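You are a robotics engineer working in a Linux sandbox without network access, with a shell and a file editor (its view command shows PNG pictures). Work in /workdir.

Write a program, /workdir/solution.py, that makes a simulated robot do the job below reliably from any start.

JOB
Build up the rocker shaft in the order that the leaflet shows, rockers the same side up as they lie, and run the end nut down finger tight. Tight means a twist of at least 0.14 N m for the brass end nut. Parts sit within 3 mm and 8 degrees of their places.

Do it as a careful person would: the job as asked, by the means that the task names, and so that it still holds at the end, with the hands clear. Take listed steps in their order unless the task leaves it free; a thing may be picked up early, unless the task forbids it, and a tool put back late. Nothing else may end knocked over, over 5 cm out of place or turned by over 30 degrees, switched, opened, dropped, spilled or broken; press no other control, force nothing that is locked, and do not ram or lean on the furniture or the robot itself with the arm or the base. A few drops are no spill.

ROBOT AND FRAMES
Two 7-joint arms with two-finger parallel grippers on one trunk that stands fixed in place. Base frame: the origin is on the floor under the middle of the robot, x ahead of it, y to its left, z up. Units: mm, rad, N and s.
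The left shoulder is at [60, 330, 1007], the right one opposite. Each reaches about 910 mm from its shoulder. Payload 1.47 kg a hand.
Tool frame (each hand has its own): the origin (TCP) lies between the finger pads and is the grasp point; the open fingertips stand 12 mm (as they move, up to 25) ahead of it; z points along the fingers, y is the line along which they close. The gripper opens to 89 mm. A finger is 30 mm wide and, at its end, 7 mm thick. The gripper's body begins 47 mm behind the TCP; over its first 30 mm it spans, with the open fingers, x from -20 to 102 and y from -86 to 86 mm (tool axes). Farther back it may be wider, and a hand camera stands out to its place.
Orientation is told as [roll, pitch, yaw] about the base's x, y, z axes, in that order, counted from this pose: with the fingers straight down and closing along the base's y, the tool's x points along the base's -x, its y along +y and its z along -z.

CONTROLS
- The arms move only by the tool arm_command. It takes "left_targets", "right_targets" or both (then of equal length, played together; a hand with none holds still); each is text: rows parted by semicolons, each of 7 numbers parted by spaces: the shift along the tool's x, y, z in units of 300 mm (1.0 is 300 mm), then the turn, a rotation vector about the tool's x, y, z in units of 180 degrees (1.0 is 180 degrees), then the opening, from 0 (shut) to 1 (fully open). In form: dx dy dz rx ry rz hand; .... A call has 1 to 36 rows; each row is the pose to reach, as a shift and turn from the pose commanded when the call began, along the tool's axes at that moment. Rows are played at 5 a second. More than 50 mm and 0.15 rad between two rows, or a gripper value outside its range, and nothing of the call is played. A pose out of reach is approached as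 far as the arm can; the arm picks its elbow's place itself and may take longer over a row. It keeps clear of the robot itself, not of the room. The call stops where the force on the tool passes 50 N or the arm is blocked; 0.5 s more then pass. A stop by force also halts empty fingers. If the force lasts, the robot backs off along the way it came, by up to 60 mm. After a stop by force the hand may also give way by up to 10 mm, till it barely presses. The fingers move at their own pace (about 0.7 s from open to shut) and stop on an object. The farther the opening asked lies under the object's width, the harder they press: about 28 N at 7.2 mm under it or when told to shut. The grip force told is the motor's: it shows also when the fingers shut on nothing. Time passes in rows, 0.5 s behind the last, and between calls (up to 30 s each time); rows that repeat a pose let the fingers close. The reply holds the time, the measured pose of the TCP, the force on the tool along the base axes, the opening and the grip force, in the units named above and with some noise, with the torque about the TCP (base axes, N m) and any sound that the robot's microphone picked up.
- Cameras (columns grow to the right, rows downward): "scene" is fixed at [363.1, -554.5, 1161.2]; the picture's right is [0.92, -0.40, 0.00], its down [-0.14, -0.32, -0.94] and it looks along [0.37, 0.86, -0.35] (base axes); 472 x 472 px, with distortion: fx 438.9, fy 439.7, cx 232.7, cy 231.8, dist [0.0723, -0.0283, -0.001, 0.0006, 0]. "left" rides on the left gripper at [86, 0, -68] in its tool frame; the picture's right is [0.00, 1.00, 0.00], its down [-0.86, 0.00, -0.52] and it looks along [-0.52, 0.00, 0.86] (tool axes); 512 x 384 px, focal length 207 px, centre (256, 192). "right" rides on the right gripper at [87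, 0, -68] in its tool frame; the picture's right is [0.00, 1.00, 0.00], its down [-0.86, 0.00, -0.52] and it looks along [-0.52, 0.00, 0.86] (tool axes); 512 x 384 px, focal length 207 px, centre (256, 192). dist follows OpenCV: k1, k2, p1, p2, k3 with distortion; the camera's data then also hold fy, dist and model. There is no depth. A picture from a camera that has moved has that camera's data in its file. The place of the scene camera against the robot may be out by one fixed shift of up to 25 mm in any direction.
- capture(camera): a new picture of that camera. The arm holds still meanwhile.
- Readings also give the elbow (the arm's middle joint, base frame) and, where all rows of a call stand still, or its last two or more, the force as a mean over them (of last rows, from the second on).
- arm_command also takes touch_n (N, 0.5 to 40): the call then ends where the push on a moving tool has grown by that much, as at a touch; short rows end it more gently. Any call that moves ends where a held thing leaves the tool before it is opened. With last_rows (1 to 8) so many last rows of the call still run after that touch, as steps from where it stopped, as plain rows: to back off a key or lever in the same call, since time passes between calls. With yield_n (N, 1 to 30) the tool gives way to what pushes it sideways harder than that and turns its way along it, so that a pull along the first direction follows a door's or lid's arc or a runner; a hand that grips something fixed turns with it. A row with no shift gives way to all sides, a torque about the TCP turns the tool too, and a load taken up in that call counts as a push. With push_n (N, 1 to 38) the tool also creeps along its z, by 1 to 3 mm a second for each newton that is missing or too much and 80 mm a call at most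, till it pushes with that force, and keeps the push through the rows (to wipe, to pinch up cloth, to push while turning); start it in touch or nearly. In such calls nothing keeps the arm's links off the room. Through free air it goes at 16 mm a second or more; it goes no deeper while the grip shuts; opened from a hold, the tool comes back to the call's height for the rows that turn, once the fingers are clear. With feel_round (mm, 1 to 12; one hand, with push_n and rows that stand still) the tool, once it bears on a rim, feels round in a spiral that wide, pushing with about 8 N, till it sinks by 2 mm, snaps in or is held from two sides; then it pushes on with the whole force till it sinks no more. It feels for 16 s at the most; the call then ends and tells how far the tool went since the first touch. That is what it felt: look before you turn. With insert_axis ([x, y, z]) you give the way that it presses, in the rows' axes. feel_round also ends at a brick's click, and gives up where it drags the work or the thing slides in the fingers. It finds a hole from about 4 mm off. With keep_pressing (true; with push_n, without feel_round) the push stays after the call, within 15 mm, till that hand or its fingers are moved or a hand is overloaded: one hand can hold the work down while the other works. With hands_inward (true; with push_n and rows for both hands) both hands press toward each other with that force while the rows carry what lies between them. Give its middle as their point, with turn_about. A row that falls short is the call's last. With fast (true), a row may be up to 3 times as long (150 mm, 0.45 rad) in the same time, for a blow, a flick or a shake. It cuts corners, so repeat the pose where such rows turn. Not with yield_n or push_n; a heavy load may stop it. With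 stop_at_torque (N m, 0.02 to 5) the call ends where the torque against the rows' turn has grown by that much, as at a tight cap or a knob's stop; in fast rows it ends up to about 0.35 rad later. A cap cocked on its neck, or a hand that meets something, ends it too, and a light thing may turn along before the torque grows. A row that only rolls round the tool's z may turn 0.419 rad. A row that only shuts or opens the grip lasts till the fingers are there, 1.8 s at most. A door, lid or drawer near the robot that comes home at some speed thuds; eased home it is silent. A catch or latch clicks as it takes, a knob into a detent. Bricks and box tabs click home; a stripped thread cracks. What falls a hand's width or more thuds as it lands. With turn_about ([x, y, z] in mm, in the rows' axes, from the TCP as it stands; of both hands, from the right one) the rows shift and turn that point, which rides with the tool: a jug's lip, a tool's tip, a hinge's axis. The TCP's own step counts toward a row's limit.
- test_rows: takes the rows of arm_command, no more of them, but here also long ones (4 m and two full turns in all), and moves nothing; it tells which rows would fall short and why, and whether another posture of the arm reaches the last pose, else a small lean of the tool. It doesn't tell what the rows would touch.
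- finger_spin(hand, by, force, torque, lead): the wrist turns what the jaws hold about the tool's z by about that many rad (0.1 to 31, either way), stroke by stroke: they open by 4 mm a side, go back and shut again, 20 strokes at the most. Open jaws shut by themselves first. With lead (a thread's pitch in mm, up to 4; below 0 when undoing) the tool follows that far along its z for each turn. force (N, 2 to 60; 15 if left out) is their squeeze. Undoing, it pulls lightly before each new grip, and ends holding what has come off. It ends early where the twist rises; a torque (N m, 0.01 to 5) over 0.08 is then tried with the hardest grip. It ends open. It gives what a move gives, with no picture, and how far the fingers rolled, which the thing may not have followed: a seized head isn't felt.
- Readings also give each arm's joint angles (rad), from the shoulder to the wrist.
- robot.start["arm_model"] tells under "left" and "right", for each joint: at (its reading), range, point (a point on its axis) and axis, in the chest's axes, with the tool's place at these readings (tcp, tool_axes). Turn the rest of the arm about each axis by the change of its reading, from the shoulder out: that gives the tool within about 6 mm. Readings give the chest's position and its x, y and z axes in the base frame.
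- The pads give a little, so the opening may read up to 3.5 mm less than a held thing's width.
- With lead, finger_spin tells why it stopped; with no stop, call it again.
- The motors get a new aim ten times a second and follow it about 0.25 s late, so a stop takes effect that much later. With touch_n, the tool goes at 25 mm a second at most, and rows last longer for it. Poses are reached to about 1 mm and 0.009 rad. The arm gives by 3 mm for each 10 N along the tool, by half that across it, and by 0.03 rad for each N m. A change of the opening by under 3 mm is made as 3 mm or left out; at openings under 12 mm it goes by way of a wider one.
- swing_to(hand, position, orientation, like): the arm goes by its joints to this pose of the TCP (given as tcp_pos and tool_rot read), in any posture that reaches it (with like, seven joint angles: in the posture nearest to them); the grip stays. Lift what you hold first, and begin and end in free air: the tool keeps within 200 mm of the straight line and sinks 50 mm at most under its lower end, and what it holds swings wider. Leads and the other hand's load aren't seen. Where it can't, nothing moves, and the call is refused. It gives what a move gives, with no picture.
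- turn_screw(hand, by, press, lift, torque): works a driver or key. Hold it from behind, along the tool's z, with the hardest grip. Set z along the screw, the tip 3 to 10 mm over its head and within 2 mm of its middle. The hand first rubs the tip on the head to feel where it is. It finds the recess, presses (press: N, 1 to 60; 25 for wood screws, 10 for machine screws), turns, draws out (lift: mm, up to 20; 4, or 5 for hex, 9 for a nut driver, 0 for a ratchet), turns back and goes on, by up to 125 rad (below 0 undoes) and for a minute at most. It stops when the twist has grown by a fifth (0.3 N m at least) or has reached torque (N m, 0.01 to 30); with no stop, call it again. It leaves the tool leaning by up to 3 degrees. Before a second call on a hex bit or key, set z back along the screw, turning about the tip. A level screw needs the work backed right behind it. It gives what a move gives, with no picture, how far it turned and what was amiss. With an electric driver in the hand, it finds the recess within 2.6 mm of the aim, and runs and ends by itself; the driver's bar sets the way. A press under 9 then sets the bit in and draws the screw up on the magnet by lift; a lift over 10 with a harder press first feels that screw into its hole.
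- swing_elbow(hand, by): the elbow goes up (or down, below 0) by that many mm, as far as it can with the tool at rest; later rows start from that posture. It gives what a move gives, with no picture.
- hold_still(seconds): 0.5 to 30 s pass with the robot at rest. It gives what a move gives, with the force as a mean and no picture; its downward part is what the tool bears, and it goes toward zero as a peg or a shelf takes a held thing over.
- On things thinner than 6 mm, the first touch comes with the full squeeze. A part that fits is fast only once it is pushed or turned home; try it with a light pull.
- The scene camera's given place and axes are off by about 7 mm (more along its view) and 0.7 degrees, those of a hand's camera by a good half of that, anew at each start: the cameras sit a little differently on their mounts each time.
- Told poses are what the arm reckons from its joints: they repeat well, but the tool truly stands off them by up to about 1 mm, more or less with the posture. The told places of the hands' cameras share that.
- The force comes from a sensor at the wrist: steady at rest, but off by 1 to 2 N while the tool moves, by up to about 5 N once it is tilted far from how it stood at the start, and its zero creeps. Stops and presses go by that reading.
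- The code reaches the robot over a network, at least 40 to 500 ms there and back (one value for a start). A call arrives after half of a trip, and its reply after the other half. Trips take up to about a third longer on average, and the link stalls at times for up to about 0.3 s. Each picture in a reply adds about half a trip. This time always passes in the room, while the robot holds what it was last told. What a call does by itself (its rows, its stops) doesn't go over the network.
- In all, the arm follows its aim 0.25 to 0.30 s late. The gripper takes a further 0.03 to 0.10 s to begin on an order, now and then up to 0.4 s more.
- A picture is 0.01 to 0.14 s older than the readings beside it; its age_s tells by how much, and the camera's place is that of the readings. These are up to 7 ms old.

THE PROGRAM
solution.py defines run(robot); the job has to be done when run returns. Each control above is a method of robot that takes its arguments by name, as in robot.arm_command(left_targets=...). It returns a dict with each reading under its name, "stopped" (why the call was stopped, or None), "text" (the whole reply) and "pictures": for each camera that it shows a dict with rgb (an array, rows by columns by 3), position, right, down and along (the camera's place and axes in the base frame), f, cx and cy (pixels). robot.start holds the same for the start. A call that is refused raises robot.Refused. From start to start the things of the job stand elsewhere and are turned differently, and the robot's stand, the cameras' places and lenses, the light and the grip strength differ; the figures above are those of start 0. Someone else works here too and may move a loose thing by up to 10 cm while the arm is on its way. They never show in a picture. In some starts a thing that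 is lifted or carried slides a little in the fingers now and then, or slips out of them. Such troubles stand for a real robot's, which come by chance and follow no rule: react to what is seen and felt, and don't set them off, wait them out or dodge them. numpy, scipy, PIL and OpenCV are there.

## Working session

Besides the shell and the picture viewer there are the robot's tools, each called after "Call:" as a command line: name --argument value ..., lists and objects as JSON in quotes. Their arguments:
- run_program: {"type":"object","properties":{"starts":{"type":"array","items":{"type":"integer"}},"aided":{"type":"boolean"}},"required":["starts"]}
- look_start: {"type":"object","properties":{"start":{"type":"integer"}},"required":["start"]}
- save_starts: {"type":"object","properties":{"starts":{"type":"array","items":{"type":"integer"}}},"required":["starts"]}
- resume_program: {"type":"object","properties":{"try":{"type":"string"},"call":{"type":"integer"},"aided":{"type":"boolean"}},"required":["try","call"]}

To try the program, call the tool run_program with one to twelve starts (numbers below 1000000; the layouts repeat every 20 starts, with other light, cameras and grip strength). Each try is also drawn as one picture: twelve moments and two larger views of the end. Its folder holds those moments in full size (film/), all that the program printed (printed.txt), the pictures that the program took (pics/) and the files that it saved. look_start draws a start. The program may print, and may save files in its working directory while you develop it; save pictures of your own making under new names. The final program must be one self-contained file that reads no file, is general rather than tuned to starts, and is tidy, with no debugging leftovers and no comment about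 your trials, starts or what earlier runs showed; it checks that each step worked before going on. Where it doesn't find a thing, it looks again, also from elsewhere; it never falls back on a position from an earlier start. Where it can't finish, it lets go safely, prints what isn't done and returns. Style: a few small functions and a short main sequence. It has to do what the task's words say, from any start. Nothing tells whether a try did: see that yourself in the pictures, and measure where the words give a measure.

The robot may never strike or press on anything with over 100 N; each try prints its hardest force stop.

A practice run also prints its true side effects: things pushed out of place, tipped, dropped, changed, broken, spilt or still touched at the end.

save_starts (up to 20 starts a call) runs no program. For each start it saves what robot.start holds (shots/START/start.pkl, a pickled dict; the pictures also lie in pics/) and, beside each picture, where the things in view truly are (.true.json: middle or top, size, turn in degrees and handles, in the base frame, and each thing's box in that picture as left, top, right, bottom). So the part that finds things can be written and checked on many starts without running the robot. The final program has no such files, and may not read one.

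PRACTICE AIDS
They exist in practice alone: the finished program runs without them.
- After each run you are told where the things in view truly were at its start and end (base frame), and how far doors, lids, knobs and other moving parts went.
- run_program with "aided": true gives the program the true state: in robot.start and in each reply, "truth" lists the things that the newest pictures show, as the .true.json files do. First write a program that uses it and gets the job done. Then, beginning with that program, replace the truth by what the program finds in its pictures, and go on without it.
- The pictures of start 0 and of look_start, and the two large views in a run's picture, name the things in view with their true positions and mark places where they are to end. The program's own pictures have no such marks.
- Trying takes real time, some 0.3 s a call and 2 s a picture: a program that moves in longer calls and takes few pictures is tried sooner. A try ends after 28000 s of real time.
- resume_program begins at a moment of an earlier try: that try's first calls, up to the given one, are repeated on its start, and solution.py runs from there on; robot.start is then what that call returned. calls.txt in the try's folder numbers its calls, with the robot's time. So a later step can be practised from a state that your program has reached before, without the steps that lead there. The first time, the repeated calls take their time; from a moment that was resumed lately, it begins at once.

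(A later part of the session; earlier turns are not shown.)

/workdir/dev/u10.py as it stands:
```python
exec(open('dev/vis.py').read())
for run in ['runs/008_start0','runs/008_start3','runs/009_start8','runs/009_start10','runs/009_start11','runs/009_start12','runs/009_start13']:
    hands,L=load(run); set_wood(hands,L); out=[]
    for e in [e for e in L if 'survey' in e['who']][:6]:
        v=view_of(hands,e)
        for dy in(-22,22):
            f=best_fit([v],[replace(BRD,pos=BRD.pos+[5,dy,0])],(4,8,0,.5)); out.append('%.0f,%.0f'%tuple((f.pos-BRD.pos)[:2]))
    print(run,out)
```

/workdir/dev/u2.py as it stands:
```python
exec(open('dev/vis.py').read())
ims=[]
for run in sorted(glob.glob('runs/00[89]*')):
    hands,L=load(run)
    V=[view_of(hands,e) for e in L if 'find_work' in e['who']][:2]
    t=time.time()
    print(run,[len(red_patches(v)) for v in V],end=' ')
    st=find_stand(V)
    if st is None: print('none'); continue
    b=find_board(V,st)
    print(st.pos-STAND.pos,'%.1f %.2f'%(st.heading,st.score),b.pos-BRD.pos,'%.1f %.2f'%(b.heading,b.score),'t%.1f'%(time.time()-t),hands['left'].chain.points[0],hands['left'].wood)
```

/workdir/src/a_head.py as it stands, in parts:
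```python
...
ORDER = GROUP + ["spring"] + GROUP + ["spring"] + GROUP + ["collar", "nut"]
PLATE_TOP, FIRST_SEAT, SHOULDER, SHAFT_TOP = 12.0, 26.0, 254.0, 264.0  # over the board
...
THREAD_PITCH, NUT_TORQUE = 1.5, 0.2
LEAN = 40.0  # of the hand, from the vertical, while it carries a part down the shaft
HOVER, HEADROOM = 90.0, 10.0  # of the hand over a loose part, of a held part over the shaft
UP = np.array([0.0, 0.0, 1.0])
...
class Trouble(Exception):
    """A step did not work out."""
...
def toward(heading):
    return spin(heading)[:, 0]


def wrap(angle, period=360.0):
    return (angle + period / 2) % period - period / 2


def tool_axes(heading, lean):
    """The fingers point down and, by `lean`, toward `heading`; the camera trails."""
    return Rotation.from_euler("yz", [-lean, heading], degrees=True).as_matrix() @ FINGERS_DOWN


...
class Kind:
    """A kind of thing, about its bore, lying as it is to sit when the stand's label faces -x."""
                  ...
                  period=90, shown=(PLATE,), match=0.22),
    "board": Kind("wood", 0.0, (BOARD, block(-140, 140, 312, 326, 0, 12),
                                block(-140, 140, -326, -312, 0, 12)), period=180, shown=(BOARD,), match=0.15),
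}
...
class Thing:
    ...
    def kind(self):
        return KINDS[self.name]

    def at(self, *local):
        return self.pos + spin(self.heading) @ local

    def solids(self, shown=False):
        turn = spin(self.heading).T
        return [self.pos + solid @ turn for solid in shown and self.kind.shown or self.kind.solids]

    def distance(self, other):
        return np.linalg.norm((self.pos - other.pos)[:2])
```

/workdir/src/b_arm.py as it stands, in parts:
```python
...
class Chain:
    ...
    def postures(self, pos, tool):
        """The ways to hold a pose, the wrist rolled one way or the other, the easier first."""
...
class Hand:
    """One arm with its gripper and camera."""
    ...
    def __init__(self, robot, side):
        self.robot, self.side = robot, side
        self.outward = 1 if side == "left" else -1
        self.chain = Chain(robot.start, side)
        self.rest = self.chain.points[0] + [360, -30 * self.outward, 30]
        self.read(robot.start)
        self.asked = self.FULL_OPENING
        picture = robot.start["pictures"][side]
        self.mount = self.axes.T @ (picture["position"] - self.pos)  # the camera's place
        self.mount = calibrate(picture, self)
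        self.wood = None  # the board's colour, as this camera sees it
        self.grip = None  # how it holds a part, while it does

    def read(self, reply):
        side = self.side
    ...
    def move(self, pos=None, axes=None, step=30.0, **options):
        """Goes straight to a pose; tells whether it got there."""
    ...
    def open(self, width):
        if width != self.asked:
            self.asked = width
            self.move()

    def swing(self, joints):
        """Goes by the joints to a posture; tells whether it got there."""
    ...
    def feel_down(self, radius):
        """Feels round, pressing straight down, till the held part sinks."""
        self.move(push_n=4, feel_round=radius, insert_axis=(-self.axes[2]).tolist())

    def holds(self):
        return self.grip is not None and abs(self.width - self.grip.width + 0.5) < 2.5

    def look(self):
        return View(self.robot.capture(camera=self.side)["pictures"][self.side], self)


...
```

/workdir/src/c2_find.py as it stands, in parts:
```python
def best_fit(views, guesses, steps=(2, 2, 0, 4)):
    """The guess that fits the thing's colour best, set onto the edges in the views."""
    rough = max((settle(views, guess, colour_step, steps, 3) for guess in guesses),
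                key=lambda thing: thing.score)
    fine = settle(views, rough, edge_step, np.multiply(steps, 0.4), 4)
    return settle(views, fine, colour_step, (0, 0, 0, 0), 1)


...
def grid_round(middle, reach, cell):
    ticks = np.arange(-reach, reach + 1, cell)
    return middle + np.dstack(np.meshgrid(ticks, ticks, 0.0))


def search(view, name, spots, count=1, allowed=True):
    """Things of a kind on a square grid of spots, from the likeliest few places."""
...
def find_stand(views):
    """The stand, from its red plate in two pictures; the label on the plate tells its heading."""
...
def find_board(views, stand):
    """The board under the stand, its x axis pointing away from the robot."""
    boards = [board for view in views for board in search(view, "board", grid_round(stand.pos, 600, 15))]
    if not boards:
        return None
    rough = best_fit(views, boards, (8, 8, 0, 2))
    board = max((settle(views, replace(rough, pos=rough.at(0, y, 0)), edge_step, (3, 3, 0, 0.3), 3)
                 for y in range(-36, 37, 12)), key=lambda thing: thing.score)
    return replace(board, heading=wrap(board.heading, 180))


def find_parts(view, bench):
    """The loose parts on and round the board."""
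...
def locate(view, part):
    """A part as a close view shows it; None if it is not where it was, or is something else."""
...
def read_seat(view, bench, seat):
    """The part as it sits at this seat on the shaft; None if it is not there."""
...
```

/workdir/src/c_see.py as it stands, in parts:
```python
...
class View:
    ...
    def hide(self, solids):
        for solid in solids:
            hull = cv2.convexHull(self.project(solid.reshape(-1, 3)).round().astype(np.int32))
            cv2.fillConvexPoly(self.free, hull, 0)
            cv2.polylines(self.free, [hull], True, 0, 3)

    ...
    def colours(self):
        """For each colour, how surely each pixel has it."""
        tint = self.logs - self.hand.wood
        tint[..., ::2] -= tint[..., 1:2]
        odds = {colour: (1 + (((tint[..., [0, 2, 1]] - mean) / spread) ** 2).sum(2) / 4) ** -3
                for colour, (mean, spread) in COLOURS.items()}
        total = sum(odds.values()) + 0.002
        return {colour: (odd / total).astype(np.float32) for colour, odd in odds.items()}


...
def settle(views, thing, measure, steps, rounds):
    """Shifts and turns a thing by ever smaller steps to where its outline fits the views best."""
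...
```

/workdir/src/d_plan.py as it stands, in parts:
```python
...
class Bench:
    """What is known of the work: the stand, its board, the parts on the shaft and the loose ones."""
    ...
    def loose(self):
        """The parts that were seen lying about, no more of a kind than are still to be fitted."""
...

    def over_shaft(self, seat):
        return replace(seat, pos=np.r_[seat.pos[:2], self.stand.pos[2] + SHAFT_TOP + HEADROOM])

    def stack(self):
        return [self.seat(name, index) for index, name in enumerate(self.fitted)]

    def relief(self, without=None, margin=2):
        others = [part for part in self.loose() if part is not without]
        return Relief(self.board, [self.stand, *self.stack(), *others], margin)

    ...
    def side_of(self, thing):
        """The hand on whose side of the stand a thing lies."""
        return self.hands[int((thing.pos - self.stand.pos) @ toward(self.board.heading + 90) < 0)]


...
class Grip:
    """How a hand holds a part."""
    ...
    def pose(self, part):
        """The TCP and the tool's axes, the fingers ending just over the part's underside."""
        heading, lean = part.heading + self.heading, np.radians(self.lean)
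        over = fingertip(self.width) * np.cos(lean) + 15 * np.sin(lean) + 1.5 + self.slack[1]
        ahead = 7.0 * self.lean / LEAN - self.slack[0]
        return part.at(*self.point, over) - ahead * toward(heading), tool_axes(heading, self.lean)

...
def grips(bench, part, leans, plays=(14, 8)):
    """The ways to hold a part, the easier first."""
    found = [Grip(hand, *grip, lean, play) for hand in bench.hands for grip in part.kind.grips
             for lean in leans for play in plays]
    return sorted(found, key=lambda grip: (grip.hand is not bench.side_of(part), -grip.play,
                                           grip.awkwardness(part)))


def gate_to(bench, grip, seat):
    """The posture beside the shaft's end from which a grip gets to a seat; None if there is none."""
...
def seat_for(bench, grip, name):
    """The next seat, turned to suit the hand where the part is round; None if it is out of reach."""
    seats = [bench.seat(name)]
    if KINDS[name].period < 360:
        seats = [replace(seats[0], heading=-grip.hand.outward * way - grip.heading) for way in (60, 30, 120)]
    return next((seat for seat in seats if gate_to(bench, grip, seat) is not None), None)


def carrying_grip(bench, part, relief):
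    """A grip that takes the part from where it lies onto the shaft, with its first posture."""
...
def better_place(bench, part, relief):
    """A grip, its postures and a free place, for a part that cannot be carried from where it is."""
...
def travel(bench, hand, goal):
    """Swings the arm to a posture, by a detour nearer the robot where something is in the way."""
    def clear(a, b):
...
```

```bash
cd /workdir; python - <<'EOF'
s=open('/workdir/src/c_see.py').read()
s=s.replace('''        return {colour: (odd / total).astype(np.float32) for colour, odd in odds.items()}
''','''        shares = {colour: np.float32(odd / total) for colour, odd in odds.items()}
        return shares | {"yellowish": np.float32(np.clip(1 - tint[..., 2] / 0.15, 0, 1))}
''')
open('/workdir/src/c_see.py','w').write(s)
s=open('/workdir/src/a_head.py').read()
s=s.replace('"board": Kind("wood"','"board": Kind("yellowish"')
open('/workdir/src/a_head.py','w').write(s)
s=open('/workdir/src/c2_find.py').read()
s=s.replace('''    rough = best_fit(views, boards, (8, 8, 0, 2))
    board = max((settle(views, replace(rough, pos=rough.at(0, y, 0)), edge_step, (3, 3, 0, 0.3), 3)
                 for y in range(-36, 37, 12)), key=lambda thing: thing.score)
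''','''    rough = max(boards, key=lambda board: board.score)
    board = best_fit(views, [replace(rough, pos=rough.at(0, y, 0)) for y in (-24, 0, 24)], (4, 4, 0, 0.5))
''')
open('/workdir/src/c2_find.py','w').write(s)
EOF
python dev/u2.py; python dev/u10.py
```

```text
runs/008_start0 [5, 4] [ 4.11 -0.12 -1.62] 0.0 0.49 [ 6.46 -4.72 -1.62] 0.2 0.21 t0.8 [  59.9  330.  1007. ] [5.16 5.03 4.71]
runs/008_start3 [4, 7] none
runs/009_start10 [6, 6] [ 0.48  3.04 -2.94] 0.0 0.36 [ 2.7   1.53 -2.94] -0.0 0.25 t1.6 [  60.   329.8 1007. ] [5.24 5.08 4.71]
runs/009_start11 [3, 5] [0.73 0.56 0.34] 0.2 0.31 [ 3.23 -7.89  0.34] 0.0 0.30 t0.6 [  59.9  329.9 1007. ] [5.07 4.94 4.61]
runs/009_start12 [6, 4] [ 3.34 -1.8  -3.09] 0.0 0.26 [ 5.54  2.9  -3.09] -0.2 0.14 t0.9 [  60.   329.9 1007. ] [5.41 5.22 4.82]
runs/009_start13 [4, 6] [-8.26 -1.31 -2.96] 0.0 0.37 [ 6.14  2.84 -2.96] 0.0 0.22 t1.1 [  59.9  330.  1006.9] [5.29 5.16 4.87]
runs/009_start6 [5, 4] [ 1.25 -1.12  0.31] 0.6 0.40 [ 3.7  -0.12  0.31] 0.5 0.30 t0.4 [  59.9  329.9 1007.1] [5.39 5.26 5.  ]
runs/009_start7 [5, 6] [ 0.13 -2.9   1.39] -0.2 0.36 [ 2.58 -1.85  1.39] 0.0 0.28 t0.8 [  60.   330.  1006.8] [5.19 5.05 4.72]
runs/009_start8 [3, 7] [-1.09 -0.47 -0.7 ] -0.2 0.34 [ 3.91  0.08 -0.7 ] 0.0 0.31 t0.9 [  60.1  330.1 1007.1] [4.83 4.71 4.48]
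runs/009_start9 [5, 4] [ 4.06 -0.92  0.76] -0.2 0.33 [5.98 2.18 0.76] -0.3 0.24 t1.1 [  60.  330. 1007.] [5.14 4.99 4.7 ]
runs/008_start0 ['2,-40', '1,31', '2,-10', '1,2', '1,-10', '1,2', '-4,1', '-6,36', '1,-40', '1,16', '-2,-46', '-1,20']
runs/008_start3 ['-0,-39', '-6,0', '1,-12', '-2,26', '1,-12', '1,1', '-5,1', '-5,36', '-0,0', '-0,0', '-0,-30', '-7,18']
runs/009_start8 ['2,-35', '2,-4', '2,-27', '2,22', '2,-28', '3,26', '-1,2', '-1,2', '-7,-14', '-6,-4', '-1,1', '-1,28']
runs/009_start10 ['-6,-44', '-6,16']
runs/009_start11 ['-1,-41', '-2,7']
runs/009_start12 ['-5,-14', '-5,10']
runs/009_start13 ['-2,-10', '-2,1']
```

```bash
cd /workdir; sed -i 's/period=180, shown=(BOARD,), match=0.15)/period=180, shown=(BOARD,), match=0.05)/' src/a_head.py
cat > src/e_steps.py <<'EOF'
# ---------------------------------------------------------------- looking round

def posture(hand, pos, heading, lean):
    return next(iter(hand.chain.postures(pos, tool_axes(heading, lean))), None)


def park(bench, hand):
    """Draws a hand back in front of its shoulder."""
    if np.linalg.norm(hand.pos - hand.rest) > 20:
        travel(bench, hand, posture(hand, hand.rest, -40 * hand.outward, 30))


def go(bench, hand, joints):
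    """Brings one arm to a posture with the other one out of its way."""
    for other in bench.hands:
        if other is not hand:
            park(bench, other)
    travel(bench, hand, joints)


def find_work(hands):
    """Looks ahead with both hands till the stand and its board are found."""
    for inward, lean in ((40, 30), (10, 30), (60, 10), (20, 0)):
        for hand in hands:
            hand.swing(posture(hand, hand.rest, -inward * hand.outward, lean))
        views = [hand.look() for hand in hands]
        stand = find_stand(views)
        board = stand and find_board(views, stand)
        if board:
            return Bench(hands, stand, board)
    raise Trouble("the stand was not found")


def follow_stand(bench, view):
    """Takes note where the view shows that the stand has been moved; tells whether it has."""
    old = bench.stand
    for new in search(view, "stand", grid_round(old.pos, 200, 4)):
        turn = wrap(new.heading - old.heading, 90)
        if new.distance(old) > 9 or abs(turn) > 4:
            bench.stand = replace(new, heading=old.heading + turn)
            bench.aims.clear()
    return bench.stand is not old


def survey(bench, hand, attempt):
    """Looks over the hand's side of the board, from another place at each attempt."""
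    lookouts = [(-75, 240, 248), (-140, 200, 240), (-100, 320, 200)]
    joints = [posture(hand, bench.board.at(x, y * hand.outward, z), bench.board.heading - 90 * hand.outward, 5)
              for x, y, z in np.roll(lookouts, -attempt, 0)]
    go(bench, hand, next((found for found in joints if found is not None), None))
    hand.open(hand.FULL_OPENING)
    view = hand.look()
    follow_stand(bench, view)
    bench.seen[hand] = [part for part in find_parts(view, bench) if bench.side_of(part) is hand]


def look_down_on(bench, grip, seat):
    """Goes over a seat, the open fingers on both sides of the shaft, and takes a picture."""
    hand = grip.hand
    go(bench, hand, gate_to(bench, grip, seat))
    hand.open(grip.width + 20)
    pos, axes = grip.pose(seat)
    hand.move(pos + HOVER * UP, axes)
    return hand.look()


def back_off(hand):
    """Draws the hand away from the shaft."""
    back = hand.axes[:, 0] * [1, 1, 0]
    hand.move(hand.pos + 100 * back / np.linalg.norm(back))


def measure_stand(bench):
    """Sets the stand's place, height and heading right from a close look with each hand."""
    fits = []
    for hand in bench.hands:
        grip = Grip(hand, 0, (0, 0), 60, LEAN)
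        view = look_down_on(bench, grip, seat_for(bench, grip, "collar"))
        back_off(hand)
        view.hide(bench.stand.solids()[1:])
        fits.append(best_fit([view], [bench.stand], (3, 3, 3, 1)))
        if fits[-1].score < bench.stand.kind.match:
            raise Trouble("the stand is not where it was")
    pos = np.mean([fit.pos for fit in fits], 0)
    bench.stand = Thing("stand", pos, np.mean([fit.heading for fit in fits]))
    bench.board = replace(bench.board, pos=np.r_[bench.board.pos[:2], pos[2]])
    bench.aims = {(hand, LEAN): (fit.pos - pos) * [1, 1, 0] for hand, fit in zip(bench.hands, fits)}
    print("STAND", [(fit.pos, fit.heading, fit.score) for fit in fits])


def take_aim(bench, grip, name):
    """Looks at the shaft just as the hand looks at a loose part, so that its errors cancel."""
    view = look_down_on(bench, grip, seat_for(bench, grip, name))
    back_off(grip.hand)
    if bench.fitted:
        top = read_seat(view, bench, bench.stack()[-1])
    else:
        top = next(iter(search(view, "stand", grid_round(bench.stand.pos, 160, 4))), None)
    if top is None:
        raise Trouble("the shaft is not where it was")
    bench.aims[grip.hand, grip.lean] = (top.pos - bench.stand.pos) * [1, 1, 0]
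    print("AIM", bench.aims[grip.hand, grip.lean], top.score)


# ---------------------------------------------------------------- taking parts

def check_hold(hand, name):
    if not hand.holds():
        raise Trouble(f"the {name} slipped from the fingers")


def let_go(hand, width):
    hand.grip = None
    hand.open(width)
    hand.move(hand.pos + HOVER * UP)


def close_on(grip, part):
    """Comes down round a part, feeling for anything in the way, and shuts the fingers on it."""
    hand = grip.hand
    pos, axes = grip.pose(part)
    hand.move(pos + 35 * UP, axes)
    for _ in range(2):
        if hand.move(pos, axes, step=4, touch_n=5) or hand.pos[2] < pos[2] + 3:
            hand.open(0)
            miss = hand.pos - pos
            hand.grip = replace(grip, slack=(miss @ toward(part.heading + grip.heading), miss[2]))
            break
    if not hand.holds():
        let_go(hand, grip.width + grip.play)
        raise Trouble(f"the {part.name} did not come between the fingers")


def pick_up(bench, grip, part, hover):
    hand = grip.hand
    go(bench, hand, hover)
    hand.open(grip.width + grip.play)
    found = locate(hand.look(), part)
    if found is None:
        raise Trouble(f"the {part.name} is not where it was")
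    print("FOUND", found.name, found.pos, found.heading, found.score)
    close_on(grip, found)
    bench.forget(found)
    hand.origin = found, hover
    hand.move(hand.pos + HOVER * UP)
    check_hold(hand, part.name)


def set_down(bench, hand, place, hover):
    grip = hand.grip
    travel(bench, hand, hover)
    pos, axes = grip.pose(place)
    hand.move(pos + 25 * UP, axes)
    hand.move(pos, axes, step=3, touch_n=4)
    let_go(hand, grip.width + grip.play)


def fetch(bench, name, attempt):
    """Picks up a part of this kind, ready for the shaft; returns the hand that holds it."""
    def candidates():
        return sorted((part for part in bench.loose() if part.name == name), key=lambda part: part.pos[0])

    sides = {bench.side_of(part) for part in candidates()}
    for hand in bench.hands:
        if hand in sides or not sides or attempt > 1:
            survey(bench, hand, attempt)
    for part in candidates():
        plan = carrying_grip(bench, part, bench.relief(part))
        if plan:
            grip, hover = plan
            if (grip.hand, grip.lean) not in bench.aims:
                take_aim(bench, grip, name)
            pick_up(bench, grip, part, hover)
            return grip.hand
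    for part in candidates():
        plan = better_place(bench, part, bench.relief(part))
        if plan:
            grip, hover, *place = plan
            pick_up(bench, grip, part, hover)
            set_down(bench, grip.hand, *place)
            raise Trouble(f"the {name} had to be laid elsewhere first")
    raise Trouble(f"no {name} was found within reach")


def empty_hands(bench):
    """Lays a part that is still held back where it lay."""
    for hand in bench.hands:
        if hand.holds():
            set_down(bench, hand, *hand.origin)
        elif hand.grip:
            hand.grip = None
            hand.open(45)


# ---------------------------------------------------------------- fitting parts

def bring_over_shaft(bench, hand, name):
    """Holds the part just over the shaft's end; returns its seat as this hand sees it."""
    grip = replace(hand.grip, slack=(0, 0))
    seat = seat_for(bench, grip, name)
    travel(bench, hand, seat and gate_to(bench, grip, seat))
    check_hold(hand, name)
    if follow_stand(bench, hand.look()):
        raise Trouble("the stand has been moved")
    seat = replace(seat, pos=seat.pos + bench.aims[hand, grip.lean])
    hand.move(*hand.grip.pose(bench.over_shaft(seat)))
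    return seat


def slide_on(bench, hand, seat):
    """Feels the held part onto the shaft and carries it down; tells whether it went on."""
    def level():
        return hand.pos[2] - low[2] + bottom

    def sink(to, **options):
        hand.move(np.r_[aim, low[2] + to - bottom], axes, **options)

    low, axes = hand.grip.pose(seat)
    aim, bottom = low[:2], seat.pos[2] - bench.stand.pos[2]
    for radius in (4, 6, 8):
        sink(max(bottom, SHOULDER - 16), step=2.5, touch_n=3)
        if hand.holds() and level() > SHOULDER - 6:
            hand.feel_down(radius)
            aim = hand.pos[:2]
        if not hand.holds() or level() < SHOULDER - 6:
            break
    else:
        return False
    for _ in range(3):
        if hand.holds() and level() > bottom + 1.5:
            sink(bottom + 0.5, step=6, touch_n=8)
    return True


def inspect(bench, grip, seat):
    """Lets go at the seat and looks down on it; returns the part as it sits there, if it does."""
    hand = grip.hand
    hand.grip = None
    hand.open(grip.width + 14)
    pos, axes = grip.pose(seat)
    hand.move(np.r_[hand.pos[:2], max(hand.pos[2], pos[2] + 40)])
    hand.move(pos + HOVER * UP, axes)
    part = read_seat(hand.look(), bench, seat)
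    back_off(hand)
    if part:
        print("SEATED", part.name, part.pos - seat.pos, part.heading - seat.heading, part.score)
    return part


def straighten(bench, part):
    """Takes the top part by its hub and turns it toward its heading; returns it as it sits then."""
    turn = wrap(bench.stand.heading - part.heading)
    for share, grip in product((1, 0.5, 0.25), grips(bench, part, [LEAN], [14])):
        turned = replace(part, heading=part.heading + share * turn)
        if abs(share * turn) < 70 and not grip.point[1]:
            if all(gate_to(bench, grip, seat) is not None for seat in (part, turned)):
                part = read_seat(look_down_on(bench, grip, part), bench, part) or part
                try:
                    close_on(grip, part)
                except Trouble:
                    back_off(grip.hand)
                    return part
                turned = replace(part, heading=turned.heading)
                pos, axes = grip.hand.grip.pose(turned)
                grip.hand.move(pos + 0.5 * UP, axes, turn_about=...)
                return inspect(bench, grip, turned) or part
    return part


def fit_part(bench, name, attempt):
    hand = fetch(bench, name, attempt)
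    grip = hand.grip
    seat = bring_over_shaft(bench, hand, name)
    if hand.holds() and not slide_on(bench, hand, seat):
        hand.move(hand.pos + 25 * UP)
        back_off(hand)
        del bench.aims[hand, LEAN]
        raise Trouble(f"the {name} did not go onto the shaft")
    part = inspect(bench, grip, seat)
    if part is None:
        raise Trouble(f"the {name} is not on the shaft")
    bench.aims[hand, LEAN] += (part.pos - seat.pos) / 2
    bench.fitted.append(name)


def fit_nut(bench, name, attempt):
    hand = fetch(bench, name, attempt)
    grip = hand.grip
    seat = bring_over_shaft(bench, hand, name)
    low, axes = grip.pose(seat)
    tight = False
    if hand.holds():
        hand.move(low + 4 * UP, axes, step=1.5, touch_n=3)
        print("TOUCH", hand.pos - low)
        for _ in range(3):
            reply = hand.read(hand.robot.finger_spin(hand=hand.side, by=20, force=20, torque=NUT_TORQUE,
                                                     lead=THREAD_PITCH))
            tight = "torque asked" in reply["text"]
            print("SPIN", hand.pos - low, [l for l in reply["text"].split("\n") if "rolled" in l])
            if tight or hand.pos[2] < low[2] - 2:
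                break
    hand.asked = None
    nut = inspect(bench, grip, seat)
    if nut is None or not tight:
        raise Trouble("the nut is not tight")
    bench.fitted.append(name)


def persist(step, bench, name):
    """Tries a step till it has worked."""
    for attempt in range(10):
        try:
            return step(bench, name, attempt)
        except Trouble as trouble:
            print(f"{trouble}; trying again")
            empty_hands(bench)
    raise Trouble(f"the {name} could not be fitted")


def run(robot):
    hands = [Hand(robot, side) for side in ("left", "right")]
    bench = find_work(hands)
    measure_stand(bench)
    for name in ORDER:
        persist(fit_nut if name == "nut" else fit_part, bench, name)
    for hand in hands:
        park(bench, hand)
EOF
python - <<'EOF'
s=open('/workdir/src/d_plan.py').read()
s=s.replace('''    def over_shaft(self, seat):''','''    def forget(self, part):
        for hand, parts in self.seen.items():
            self.seen[hand] = [other for other in parts if other.distance(part) > 22]

    def over_shaft(self, seat):''')
open('/workdir/src/d_plan.py','w').write(s)
s=open('/workdir/src/b_arm.py').read()
s=s.replace('''        self.grip = None  # how it holds a part, while it does
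''','''        self.grip = None  # how it holds a part, while it does
        self.origin = None  # where that part lay, and the posture over it
''')
open('/workdir/src/b_arm.py','w').write(s)
EOF
cat > dev/build.sh <<'EOF'
#!/bin/bash
cd /workdir; cat src/a_head.py src/b_arm.py src/c_see.py src/c2_find.py src/d_plan.py src/e_steps.py "$@" > solution.py; python -c "import ast;ast.parse(open('/workdir/solution.py').read())"
EOF
chmod +x dev/build.sh; cat dev/offplan.py | head -50
```

```text
import sys,pickle,time
sys.path.insert(0,'.')
from solution import *
class R: 
    start=pickle.load(open('shots/0/start.pkl','rb'))
import json
hands=[Hand(R,s) for s in('left','right')]
T=true_things(json.load(open('shots/0/pics/000_scene.true.json'))['things'])
st=[t for t in T if t.name=='stand'][0]
b=Bench(hands,st,Thing('board',st.at(50,0,0),0.))
for t in T:
    if t is not st: b.seen[b.side_of(t)].append(t)
for h in hands:
    def sw(j,h=h):
        h.joints=j; h.pos,h.axes=h.chain.forward(j)[:2]; print('     swing',h.side,h.pos.round(),j.round(1)); return True
    h.swing=sw
for name in ORDER+['nut']:
    t0=time.time()
    for part in sorted([p for p in b.loose() if p.name==name],key=lambda p:p.pos[0]):
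        plan=carrying_grip(b,part,b.relief(part))
        print(name,part.pos.round(),plan and (plan[0].hand.side,plan[0].heading,plan[0].play),'%.1f s'%(time.time()-t0))
        if plan: break
    g=plan[0]; hand=g.hand; hs=b.side_of(part)
    go(b,hs,posture(hs,b.stand.pos+[-25,240*hs.outward,248],-90*hs.outward,5))
    go(b,hand,plan[1]); b.seen[hs].remove(part); hand.grip=g
    seat,gate=way_on(b,g,name); travel(b,hand,gate); hand.grip=None
    p,a=g.pose(seat); p=p+110*UP-15*toward(seat.heading+g.heading)
    j=hand.chain.solve(p,a,gate); print('   look',j is not None,'%.1f s'%(time.time()-t0))
    if name!='nut': hand.joints=hand.chain.solve(p-100*toward(seat.heading+g.heading),a,gate); hand.pos=hand.chain.forward(hand.joints)[0]
    b.fitted.append(name)
```

```bash
cd /workdir; python - <<'EOF'
s=open('/workdir/src/b_arm.py').read()
s=s.replace('''    def holds(self):''','''    def screw(self, by):
        """Turns the held nut down, stroke by stroke; tells whether it has come up tight."""
        self.read(reply := self.robot.finger_spin(hand=self.side, by=by, force=20, torque=NUT_TORQUE,
                                                  lead=THREAD_PITCH))
        self.asked = self.width
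        print("SPIN", [l for l in reply["text"].split("\\n") if "rolled" in l])
        return "rose to the torque asked" in reply["text"]

    def holds(self):''')
open('/workdir/src/b_arm.py','w').write(s)
s=open('/workdir/src/e_steps.py').read()
a=s.index("            reply = hand.read(hand.robot.finger_spin"); b=s.index("            if tight or")
s=s[:a]+'''            tight = hand.screw(20)
            print("LEVEL", hand.pos - low)
'''+s[b:]
s=s.replace("    hand.asked = None\n","")
open('/workdir/src/e_steps.py','w').write(s)
EOF
grep -h "rolled" runs/008_start0/printed.txt | tail -2 | cut -c1-400; dev/build.sh dev/rec.py
```

```text
spin t: 688.0 | left_tcp_pos: [684.5, 161.2, 1032.3] | left_tool_rot: [0.009, -0.015, -3.015] | left_wrist_force: [0.7, -0.2, 0.0] | left_mean force: [0.8, -0.4, 0.08] | left_moment: [0.0, 0.07, 0.02] | left_width: 39.2 | left_finger_force: 0.1 | left_joint angles: [0.267, 0.728, -0.017, 0.808, 0.026, 1.616, 0.38] | left_elbow: [286.1, 269.0, 1190.9] | right_tcp_pos: [440.4, -419.4, 1007.0] | righ
spin t: 699.9 | left_tcp_pos: [684.4, 161.1, 1032.4] | left_tool_rot: [0.007, -0.016, -3.068] | left_wrist_force: [0.5, -0.7, -0.2] | left_mean force: [0.5, -0.64, -0.26] | left_moment: [0.07, 0.03, 0.02] | left_width: 39.2 | left_finger_force: 0.0 | left_joint angles: [0.264, 0.733, -0.01, 0.799, 0.019, 1.623, 0.33] | left_elbow: [286.9, 268.8, 1189.9] | right_tcp_pos: [440.4, -419.4, 1007.0] | r
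```

Call:
run_program --starts '[14,15,16,17]' --aided true

```text
start 14: the program ran to its end; ended at 231 s after 134 calls; force stops 0; side effects: none; picture: runs/012_start14/film.png
truly, at the start (base frame, mm): black exhaust rocker middle [692.0, 405.0, 760.0], turned -82.0 degrees; alloy pedestal middle [700.0, 304.0, 762.0], turned -86.0 degrees; blue inlet rocker middle [767.0, -110.0, 760.0], turned -85.0 degrees; yellow spacer spring middle [620.0, -20.0, 767.0], turned -90.0 degrees; black exhaust rocker middle [621.0, 410.0, 760.0], turned -96.0 degrees; alloy pedestal middle [780.0, 311.0, 762.0], turned -95.0 degrees; blue inlet rocker middle [691.0, -105.0, 760.0], turned -98.0 degrees; yellow spacer spring middle [690.0, -20.0, 767.0], turned -90.0 degrees; black exhaust rocker middle [766.0, 410.0, 760.0], turned -94.0 degrees; alloy pedestal middle [620.0, 305.0, 762.0], turned -90.0 degrees; blue inlet rocker middle [622.0, -110.0, 760.0], turned -86.0 degrees; bronze thrust collar middle [765.0, -10.0, 757.0], turned -90.0 degrees; brass end nut middle [645.0, 45.0, 758.0], turned -90.0 degrees
truly, at the end (base frame, mm): black exhaust rocker middle [692.0, 405.0, 760.0], turned -82.0 degrees; alloy pedestal middle [700.0, 304.0, 762.0], turned -86.0 degrees; blue inlet rocker middle [767.0, -110.0, 760.0], turned -85.0 degrees; yellow spacer spring middle [620.0, -20.0, 767.0], turned -90.0 degrees; black exhaust rocker middle [686.0, 155.0, 786.0], turned -92.0 degrees; alloy pedestal middle [780.0, 311.0, 762.0], turned -95.0 degrees; blue inlet rocker middle [691.0, -105.0, 760.0], turned -98.0 degrees; yellow spacer spring middle [690.0, -20.0, 767.0], turned -90.0 degrees; black exhaust rocker middle [766.0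, 410.0, 760.0], turned -94.0 degrees; alloy pedestal middle [620.0, 305.0, 762.0], turned -90.0 degrees; blue inlet rocker middle [622.0, -110.0, 760.0], turned -86.0 degrees; bronze thrust collar middle [765.0, -10.0, 757.0], turned -90.0 degrees; brass end nut middle [645.0, 45.0, 758.0], turned -90.0 degrees; rocker shaft stand middle [685.0, 160.0, 884.0], turned -90.0 degrees; rocker job board middle [735.0, 160.0, 752.0], turned -90.0 degrees; rocker shaft leaflet middle [999.0, 180.0, 873.0], turned -90.0 degrees

start 15: the program ran to its end; ended at 225 s after 134 calls; force stops 0; side effects: none; picture: runs/012_start15/film.png
truly, at the start (base frame, mm): black exhaust rocker middle [692.0, 405.0, 760.0], turned -82.0 degrees; alloy pedestal middle [700.0, 304.0, 762.0], turned -86.0 degrees; blue inlet rocker middle [767.0, -110.0, 760.0], turned -85.0 degrees; yellow spacer spring middle [620.0, -20.0, 767.0], turned -90.0 degrees; black exhaust rocker middle [621.0, 410.0, 760.0], turned -96.0 degrees; alloy pedestal middle [780.0, 311.0, 762.0], turned -95.0 degrees; blue inlet rocker middle [691.0, -105.0, 760.0], turned -98.0 degrees; yellow spacer spring middle [690.0, -20.0, 767.0], turned -90.0 degrees; black exhaust rocker middle [766.0, 410.0, 760.0], turned -94.0 degrees; alloy pedestal middle [620.0, 305.0, 762.0], turned -90.0 degrees; blue inlet rocker middle [622.0, -110.0, 760.0], turned -86.0 degrees; bronze thrust collar middle [765.0, -10.0, 757.0], turned -90.0 degrees; brass end nut middle [645.0, 45.0, 758.0], turned -90.0 degrees; rocker shaft stand middle [685.0, 160.0, 884.0], turned -90.0 degrees
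truly, at the end (base frame, mm): black exhaust rocker middle [692.0, 405.0, 760.0], turned -82.0 degrees; alloy pedestal middle [700.0, 304.0, 762.0], turned -86.0 degrees; blue inlet rocker middle [767.0, -110.0, 760.0], turned -85.0 degrees; yellow spacer spring middle [620.0, -20.0, 767.0], turned -90.0 degrees; black exhaust rocker middle [687.0, 155.0, 786.0], turned -91.0 degrees; alloy pedestal middle [780.0, 311.0, 762.0], turned -95.0 degrees; blue inlet rocker middle [691.0, -105.0, 760.0], turned -98.0 degrees; yellow spacer spring middle [690.0, -20.0, 767.0], turned -90.0 degrees; black exhaust rocker middle [766.0, 410.0, 760.0], turned -94.0 degrees; alloy pedestal middle [620.0, 305.0, 762.0], turned -90.0 degrees; blue inlet rocker middle [622.0, -110.0, 760.0], turned -86.0 degrees; bronze thrust collar middle [765.0, -10.0, 757.0], turned -90.0 degrees; brass end nut middle [645.0, 45.0, 758.0], turned -90.0 degrees; rocker shaft stand middle [685.0, 160.0, 884.0], turned -90.0 degrees; rocker job board middle [735.0, 160.0, 752.0], turned -90.0 degrees; rocker shaft leaflet middle [1036.0, 271.0, 873.0], turned -79.0 degrees

start 16: the program ran to its end; ended at 281 s after 133 calls; force stops 0; side effects: none; picture: runs/012_start16/film.png
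truly, at the start (base frame, mm): black exhaust rocker middle [692.0, 405.0, 760.0], turned -82.0 degrees; alloy pedestal middle [700.0, 304.0, 762.0], turned -86.0 degrees; blue inlet rocker middle [767.0, -110.0, 760.0], turned -85.0 degrees; yellow spacer spring middle [620.0, -20.0, 767.0], turned -90.0 degrees; black exhaust rocker middle [621.0, 410.0, 760.0], turned -96.0 degrees; alloy pedestal middle [780.0, 311.0, 762.0], turned -95.0 degrees; blue inlet rocker middle [691.0, -105.0, 760.0], turned -98.0 degrees; yellow spacer spring middle [690.0, -20.0, 767.0], turned -90.0 degrees; black exhaust rocker middle [766.0, 410.0, 760.0], turned -94.0 degrees; alloy pedestal middle [620.0, 305.0, 762.0], turned -90.0 degrees; blue inlet rocker middle [622.0, -110.0, 760.0], turned -86.0 degrees; bronze thrust collar middle [765.0, -10.0, 757.0], turned -90.0 degrees; brass end nut middle [645.0, 45.0, 758.0], turned -90.0 degrees; rocker shaft stand middle [685.0, 160.0, 884.0], turned -90.0 degrees
truly, at the end (base frame, mm): black exhaust rocker middle [692.0, 405.0, 760.0], turned -82.0 degrees; alloy pedestal middle [700.0, 304.0, 762.0], turned -86.0 degrees; blue inlet rocker middle [767.0, -110.0, 760.0], turned -85.0 degrees; yellow spacer spring middle [620.0, -20.0, 767.0], turned -90.0 degrees; black exhaust rocker middle [686.0, 155.0, 786.0], turned -92.0 degrees; alloy pedestal middle [780.0, 311.0, 762.0], turned -95.0 degrees; blue inlet rocker middle [691.0, -105.0, 760.0], turned -98.0 degrees; yellow spacer spring middle [690.0, -20.0, 767.0], turned -90.0 degrees; black exhaust rocker middle [766.0, 410.0, 760.0], turned -94.0 degrees; alloy pedestal middle [620.0, 305.0, 762.0], turned -90.0 degrees; blue inlet rocker middle [622.0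, -110.0, 760.0], turned -86.0 degrees; bronze thrust collar middle [765.0, -10.0, 757.0], turned -90.0 degrees; brass end nut middle [645.0, 45.0, 758.0], turned -90.0 degrees; rocker shaft stand middle [685.0, 160.0, 884.0], turned -90.0 degrees; rocker job board middle [735.0, 160.0, 752.0], turned -90.0 degrees

start 17: the program ran to its end; ended at 285 s after 148 calls; force stops 0; side effects: none; picture: runs/012_start17/film.png
truly, at the start (base frame, mm): black exhaust rocker middle [692.0, 405.0, 760.0], turned -82.0 degrees; alloy pedestal middle [700.0, 304.0, 762.0], turned -86.0 degrees; blue inlet rocker middle [767.0, -110.0, 760.0], turned -85.0 degrees; yellow spacer spring middle [620.0, -20.0, 767.0], turned -90.0 degrees; black exhaust rocker middle [621.0, 410.0, 760.0], turned -96.0 degrees; alloy pedestal middle [780.0, 311.0, 762.0], turned -95.0 degrees; blue inlet rocker middle [691.0, -105.0, 760.0], turned -98.0 degrees; yellow spacer spring middle [690.0, -20.0, 767.0], turned -90.0 degrees; black exhaust rocker middle [766.0, 410.0, 760.0], turned -94.0 degrees; alloy pedestal middle [620.0, 305.0, 762.0], turned -90.0 degrees; blue inlet rocker middle [622.0, -110.0, 760.0], turned -86.0 degrees; bronze thrust collar middle [765.0, -10.0, 757.0], turned -90.0 degrees; brass end nut middle [645.0, 45.0, 758.0], turned -90.0 degrees; rocker shaft stand middle [685.0, 160.0, 884.0], turned -90.0 degrees; rocker job board middle [735.0, 160.0, 752.0], turned -90.0 degrees
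truly, at the end (base frame, mm): black exhaust rocker middle [692.0, 405.0, 760.0], turned -82.0 degrees; alloy pedestal middle [701.0, 304.0, 762.0], turned -87.0 degrees; blue inlet rocker middle [767.0, -110.0, 760.0], turned -85.0 degrees; yellow spacer spring middle [620.0, -20.0, 767.0], turned -90.0 degrees; black exhaust rocker middle [686.0, 155.0, 786.0], turned -91.0 degrees; alloy pedestal middle [780.0, 311.0, 762.0], turned -95.0 degrees; blue inlet rocker middle [691.0, -105.0, 760.0], turned -98.0 degrees; yellow spacer spring middle [690.0, -20.0, 767.0], turned -90.0 degrees; black exhaust rocker middle [766.0, 410.0, 760.0], turned -94.0 degrees; alloy pedestal middle [620.0, 305.0, 762.0], turned -90.0 degrees; blue inlet rocker middle [622.0, -110.0, 760.0], turned -86.0 degrees; bronze thrust collar middle [765.0, -10.0, 757.0], turned -90.0 degrees; brass end nut middle [645.0, 45.0, 758.0], turned -90.0 degrees; rocker shaft stand middle [685.0, 160.0, 884.0], turned -90.0 degrees; rocker job board middle [735.0, 160.0, 752.0], turned -90.0 degrees
```

```bash
cd /workdir; sed -e 's/ q\[.*\]//' runs/012_start14/printed.txt | cut -c1-150 | head -75; grep -hv "^   #" runs/012_start1[567]/printed.txt | cut -c1-200 | grep -v "^  " | awk '!s[$0]++' | head -40
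```

```text
   #1 t2 find_work>swing l swing p[419.2, 299.7, 1037.0] w88.8 F[0.8, 0.1, 0.2]  
   #2 t8 find_work>swing r swing p[420.0, -300.2, 1036.5] w88.8 F[0.2, 0.0, 0.0]  
   #3 find_work picture
   #4 find_work picture
   #5 t11 measure_stand>look_down_on>go>travel>swing l swing p[625.3, 262.1, 1055.7] w88.8 F[1.1, -0.3, 0.0]  
   #6 t12 measure_stand>look_down_on>open l arm_c p[625.3, 262.3, 1056.1] w80.0 F[1.1, -0.1, -0.2]  
   #7 t14 measure_stand>look_down_on l arm_c p[680.6, 166.6, 899.1] w80.0 F[0.9, -0.4, 0.0]  
   #8 measure_stand>look_down_on picture
   #9 t15 measure_stand>back_off l arm_c p[630.0, 252.7, 899.8] w80.0 F[1.1, -0.2, -0.5]  
   #10 t17 measure_stand>look_down_on>go>park>travel>swing l swing p[419.5, 300.0, 1036.6] w80.0 F[0.9, -0.2, -0.1]  
   #11 t20 measure_stand>look_down_on>go>travel>swing r swing p[625.7, 58.2, 1055.9] w88.8 F[0.1, 0.2, -0.1]  
   #12 t22 measure_stand>look_down_on>open r arm_c p[625.2, 59.0, 1056.5] w80.0 F[0.3, 0.0, -0.1]  
   #13 t24 measure_stand>look_down_on r arm_c p[680.6, 154.4, 898.3] w80.0 F[0.0, 0.0, -0.3]  
   #14 measure_stand>look_down_on picture
   #15 t26 measure_stand>back_off r arm_c p[629.7, 67.6, 898.1] w80.0 F[0.3, 0.0, -0.1]  
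STAND [(array([686.0971597 , 159.35626419, 751.23012788]), np.float64(-0.3999999999999886), np.float64(0.5744555592536926)), (array([685.7971597 , 161
   #16 t28 persist>fetch>survey>go>park>travel>swing r swing p[419.5, -300.2, 1036.6] w80.0 F[0.0, 0.2, 0.0]  
   #17 t31 persist>fetch>survey>go>travel>swing l swing p[662.9, 400.9, 999.2] w80.0 F[0.0, 0.0, -0.4]  
   #18 t32 persist>fetch>survey>open l arm_c p[662.8, 400.7, 998.9] w88.8 F[-0.1, 0.0, -0.1]  
   #19 persist>fetch>survey picture
   #20 t35 persist>fetch>survey>go>park>travel>swing l swing p[419.8, 299.4, 1037.0] w88.8 F[0.8, -0.5, 0.1]  
   #21 t38 persist>fetch>survey>go>travel>swing r swing p[662.0, -79.3, 999.1] w80.0 F[0.0, 0.0, 0.0]  
   #22 t39 persist>fetch>survey>open r arm_c p[661.9, -79.4, 999.0] w88.8 F[0.0, 0.0, -0.1]  
   #23 persist>fetch>survey picture
   #24 t43 persist>fetch>pick_up>go>park>travel>swing r swing p[419.9, -300.0, 1036.7] w88.8 F[0.1, 0.1, 0.1]  
   #25 t45 persist>fetch>pick_up>go>travel>swing l swing p[619.4, 422.9, 871.3] w88.8 F[0.8, -0.2, -0.2]  
   #26 t47 persist>fetch>pick_up>open l arm_c p[619.1, 422.8, 871.2] w41.5 F[0.9, -0.4, -0.4]  
   #27 persist>fetch>pick_up picture
FOUND black rocker [621.0971597  414.20626419 751.23010254] 354.00000000000006 0.36524274945259094
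   #28 t48 persist>fetch>pick_up>close_on l arm_c p[619.2, 420.6, 816.4] w41.5 F[1.1, 0.0, -0.4]  
   #29 t50 persist>fetch>pick_up>close_on l arm_c p[619.1, 420.7, 781.7] w41.5 F[1.1, -0.4, -0.4]  
   #30 t52 persist>fetch>pick_up>close_on>open l arm_c p[619.1, 420.8, 781.6] w27.1 F[1.2, -0.2, -0.5]  
   #31 t53 persist>fetch>pick_up l arm_c p[618.4, 420.6, 871.8] w27.1 F[1.1, -0.2, -1.6]  
   #32 t55 persist>bring_over_shaft>travel>swing l swing p[643.0, 269.1, 1056.7] w27.1 F[1.1, -0.7, -1.4]  
   #33 persist>bring_over_shaft picture
   #34 t56 persist>bring_over_shaft l arm_c p[684.1, 165.9, 1055.6] w27.1 F[1.0, 0.0, -1.4]  
   #35 t59 persist>slide_on>sink l arm_c p[683.4, 165.6, 1031.9] w27.1 F[0.9, -0.2, -1.3] stopped in row 12 (left hand): the force on the tool changed
   #36 t72 persist>slide_on>feel_down l arm_c p[683.5, 165.3, 953.0] w27.1 F[0.9, -0.4, -1.4]  
   #37 t78 persist>slide_on>sink l arm_c p[683.1, 165.8, 808.0] w27.1 F[1.1, -0.2, -1.5]  
   #38 t79 persist>inspect>open l arm_c p[683.1, 165.7, 808.2] w41.5 F[1.0, -0.3, -0.4]  
   #39 t80 persist>inspect l arm_c p[682.7, 166.2, 847.0] w41.5 F[1.1, -0.2, -0.6]  
   #40 t82 persist>inspect l arm_c p[683.7, 166.4, 897.6] w41.5 F[1.1, -0.5, -0.5]  
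   #41 persist>inspect picture
   #42 t83 persist>inspect>back_off l arm_c p[647.0, 259.9, 897.0] w41.5 F[1.1, -0.4, -0.2]  
SEATED black rocker [ 0.525 -0.225  0.   ] 356.8 0.39691609144210815
   #43 t85 persist>fetch>survey>go>travel>swing l swing p[663.1, 400.2, 1000.0] w41.5 F[0.2, -0.2, 0.1]  
   #44 t87 persist>fetch>survey>open l arm_c p[663.1, 400.6, 999.1] w88.8 F[0.0, -0.2, -0.2]  
   #45 persist>fetch>survey picture
   #46 t90 persist>fetch>pick_up>go>travel>swing l swing p[621.8, 312.6, 870.0] w88.8 F[0.9, 0.0, -0.4]  
   #47 t91 persist>fetch>pick_up>open l arm_c p[621.3, 313.1, 869.9] w62.8 F[0.8, -0.1, -0.6]  
   #48 persist>fetch>pick_up picture
the pedestal is not where it was; trying again
   #49 t92 persist>fetch>survey>go>travel>swing l swing p[597.7, 361.3, 991.6] w62.8 F[0.1, -0.4, 0.3]  
   #50 t94 persist>fetch>survey>open l arm_c p[597.9, 361.0, 991.3] w88.8 F[0.2, -0.1, -0.2]  
   #51 persist>fetch>survey picture
   #52 t96 persist>fetch>pick_up>go>travel>swing l swing p[621.8, 312.5, 869.5] w88.8 F[0.9, -0.2, -0.9]  
   #53 t98 persist>fetch>pick_up>open l arm_c p[622.0, 312.6, 869.7] w62.8 F[1.0, -0.1, -0.8]  
   #54 persist>fetch>pick_up picture
the pedestal is not where it was; trying again
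   #55 t99 persist>fetch>survey>go>travel>swing l swing p[637.8, 480.5, 951.5] w62.8 F[0.2, -0.3, -0.1]  
   #56 t100 persist>fetch>survey>open l arm_c p[637.8, 480.6, 951.5] w88.8 F[0.1, -0.1, 0.1]  
   #57 persist>fetch>survey picture
   #58 t104 persist>fetch>survey>go>park>travel>swing l swing p[419.6, 300.0, 1036.5] w88.8 F[1.0, -0.4, 0.0]  
   #59 t107 persist>fetch>survey>go>travel>swing r swing p[636.3, -160.5, 951.4] w88.8 F[0.0, -0.1, -0.1]  
   #60 persist>fetch>survey picture
   #61 t111 persist>fetch>pick_up>go>park>travel>swing r swing p[420.6, -300.2, 1036.8] w88.8 F[0.5, -0.1, -0.1]  
   #62 t114 persist>fetch>pick_up>go>travel>swing l swing p[620.9, 313.9, 869.3] w88.8 F[0.8, 0.0, -0.5]  
   #63 t115 persist>fetch>pick_up>open l arm_c p[620.8, 313.9, 870.2] w62.8 F[0.9, 0.0, -0.8]  
   #64 persist>fetch>pick_up picture
the pedestal is not where it was; trying again
   #65 t117 persist>fetch>survey>go>travel>swing l swing p[662.9, 400.9, 999.0] w62.8 F[0.3, 0.0, -0.1]  
   #66 t118 persist>fetch>survey>open l arm_c p[662.8, 400.6, 999.1] w88.8 F[0.1, -0.2, 0.0]  
   #67 persist>fetch>survey picture
   #68 t122 persist>fetch>survey>go>park>travel>swing l swing p[420.1, 299.6, 1036.8] w88.8 F[0.9, -0.3, -0.2]  
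   #69 t124 persist>fetch>survey>go>travel>swing r swing p[662.8, -79.2, 998.9] w88.8 F[0.1, -0.1, -0.3]  
STAND [(array([685.77633966, 158.09544295, 751.80985356]), np.float64(-0.20000000000002272), np.float64(0.47848156094551086)), (array([685.32633966, 160.34544295, 751.80985356]), np.float64(0.04999999
FOUND black rocker [620.77633966 413.24544295 751.80987549] 353.8 0.3254101872444153
SEATED black rocker [-0.375  0.075  0.   ] 358.40000000000003 0.37593957781791687
the pedestal is not where it was; trying again
Traceback (most recent call last):
<run_path>.Trouble: the pedestal could not be fitted
end t 225.1                                                                                                                                                                                             
STAND [(array([685.43416754, 156.32729832, 750.91646333]), np.float64(0.10000000000000003), np.float64(0.4240051805973053)), (array([685.13416754, 159.32729832, 750.91646333]), np.float64(-0.149999999
FOUND black rocker [620.58416754 411.77729832 750.91644287] 353.4 0.2849673330783844
SEATED black rocker [-0.45   0.525  0.   ] 357.4 0.33259081840515137
end t 280.1                                                                                                                                                                                             
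STAND [(array([684.41943118, 158.93326033, 749.9449431 ]), np.float64(0.4500000000000114), np.float64(0.5958951711654663)), (array([686.06943118, 159.68326033, 751.5949431 ]), np.float64(0.50000000000
FOUND black rocker [618.96810836 414.5819444  750.7699585 ] -5.3999999999999995 0.35807499289512634
SEATED black rocker [0.    0.675 0.   ] -2.4 0.3953057825565338
FOUND pedestal [709.76810836 304.4819444  750.7699585 ] 2.000000000000011 0.5740969777107239
the left arm found no free way; trying again
end t 284.4                                                                                                                                                                                             
```

```bash
cd /workdir; grep -n -A12 "FOUND pedestal" runs/012_start17/printed.txt | cut -c1-260 | head -30; grep -B12 "FOUND pedestal" runs/012_start17/printed.txt | cut -c1-200 | head -14
```

```text
70:FOUND pedestal [709.76810836 304.4819444  750.7699585 ] 2.000000000000011 0.5740969777107239
71-   #65 t130 persist>fetch>pick_up>close_on l arm_c p[702.2, 303.9, 815.2] w44.4 F[-0.6, -0.2, -0.4] q[0.1, 0.6, 0.0, 2.0, 0.7, -0.2, 2.6]  
72-   #66 t132 persist>fetch>pick_up>close_on l arm_c p[702.6, 304.1, 780.9] w44.4 F[-0.7, -0.1, -0.3] q[0.0, 0.7, 0.2, 2.0, 0.7, -0.3, 2.6]  
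73-   #67 t134 persist>fetch>pick_up>close_on>open l arm_c p[703.0, 304.2, 780.8] w29.2 F[-0.7, 0.0, -0.2] q[0.0, 0.7, 0.2, 2.0, 0.7, -0.3, 2.6]  
74-   #68 t135 persist>fetch>pick_up l arm_c p[702.6, 303.5, 870.9] w29.2 F[-0.5, -0.2, -1.1] q[0.4, 0.5, -0.3, 2.0, 0.8, -0.1, 2.6]  
75-   #69 persist>bring_over_shaft>travel>swing REFUSED it found no way there; nothing moved
76-   #70 persist>bring_over_shaft>travel>swing REFUSED it found no way there; nothing moved
77-   #71 persist>bring_over_shaft>travel>swing REFUSED it found no way there; nothing moved
78-   #72 persist>bring_over_shaft>travel>swing REFUSED it found no way there; nothing moved
79-   #73 persist>bring_over_shaft>travel>swing REFUSED it found no way there; nothing moved
80-the left arm found no free way; trying again
81-   #74 t138 persist>empty_hands>set_down>travel>swing l swing p[700.8, 305.7, 871.6] w29.2 F[-0.2, -0.1, -1.2] q[0.1, 0.4, 0.0, 2.1, 0.7, -0.1, 2.5]  
82-   #75 t140 persist>empty_hands>set_down l arm_c p[703.3, 304.7, 806.4] w29.2 F[-0.2, -0.1, -0.8] q[0.1, 0.6, 0.1, 2.0, 0.7, -0.3, 2.5]  
   #54 persist>fetch>pick_up picture
the pedestal is not where it was; trying again
   #55 t111 persist>fetch>survey>go>travel>swing l swing p[632.9, 480.8, 950.1] w62.4 F[-0.2, -0.3, 0.0] q[-0.2, 0.5, -0.1, 1.5, 0.1, 1.2, 1.2]  
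   #56 t113 persist>fetch>survey>open l arm_c p[632.7, 481.8, 951.1] w88.4 F[0.0, -0.3, -0.1] q[-0.2, 0.5, -0.1, 1.5, 0.1, 1.2, 1.2]  
   #57 persist>fetch>survey picture
   #58 t117 persist>fetch>survey>go>park>travel>swing l swing p[419.5, 299.9, 1036.8] w88.4 F[0.0, -0.1, -0.7] q[-0.1, -0.7, 0.0, 2.6, 0.5, 0.9, 2.1]  
   #59 t120 persist>fetch>survey>go>travel>swing r swing p[638.0, -158.6, 951.0] w88.8 F[-0.1, 0.2, 0.0] q[0.3, 0.4, -0.0, 1.5, 0.1, 1.2, 1.8]  
   #60 persist>fetch>survey picture
   #61 t124 persist>fetch>pick_up>go>park>travel>swing r swing p[420.4, -300.9, 1037.4] w88.8 F[0.1, 0.1, 0.1] q[-0.1, -0.7, 0.0, 2.6, 0.5, 0.9, 2.1]  
   #62 t127 persist>fetch>pick_up>go>travel>swing l swing p[701.2, 305.0, 871.6] w88.4 F[-0.8, 0.3, 0.3] q[0.1, 0.4, 0.0, 2.1, 0.7, -0.1, 2.5]  
   #63 t128 persist>fetch>pick_up>open l arm_c p[700.6, 304.7, 870.9] w44.4 F[-0.6, -0.1, -0.3] q[0.1, 0.4, 0.0, 2.1, 0.7, -0.1, 2.5]  
   #64 persist>fetch>pick_up picture
FOUND pedestal [709.76810836 304.4819444  750.7699585 ] 2.000000000000011 0.5740969777107239
```

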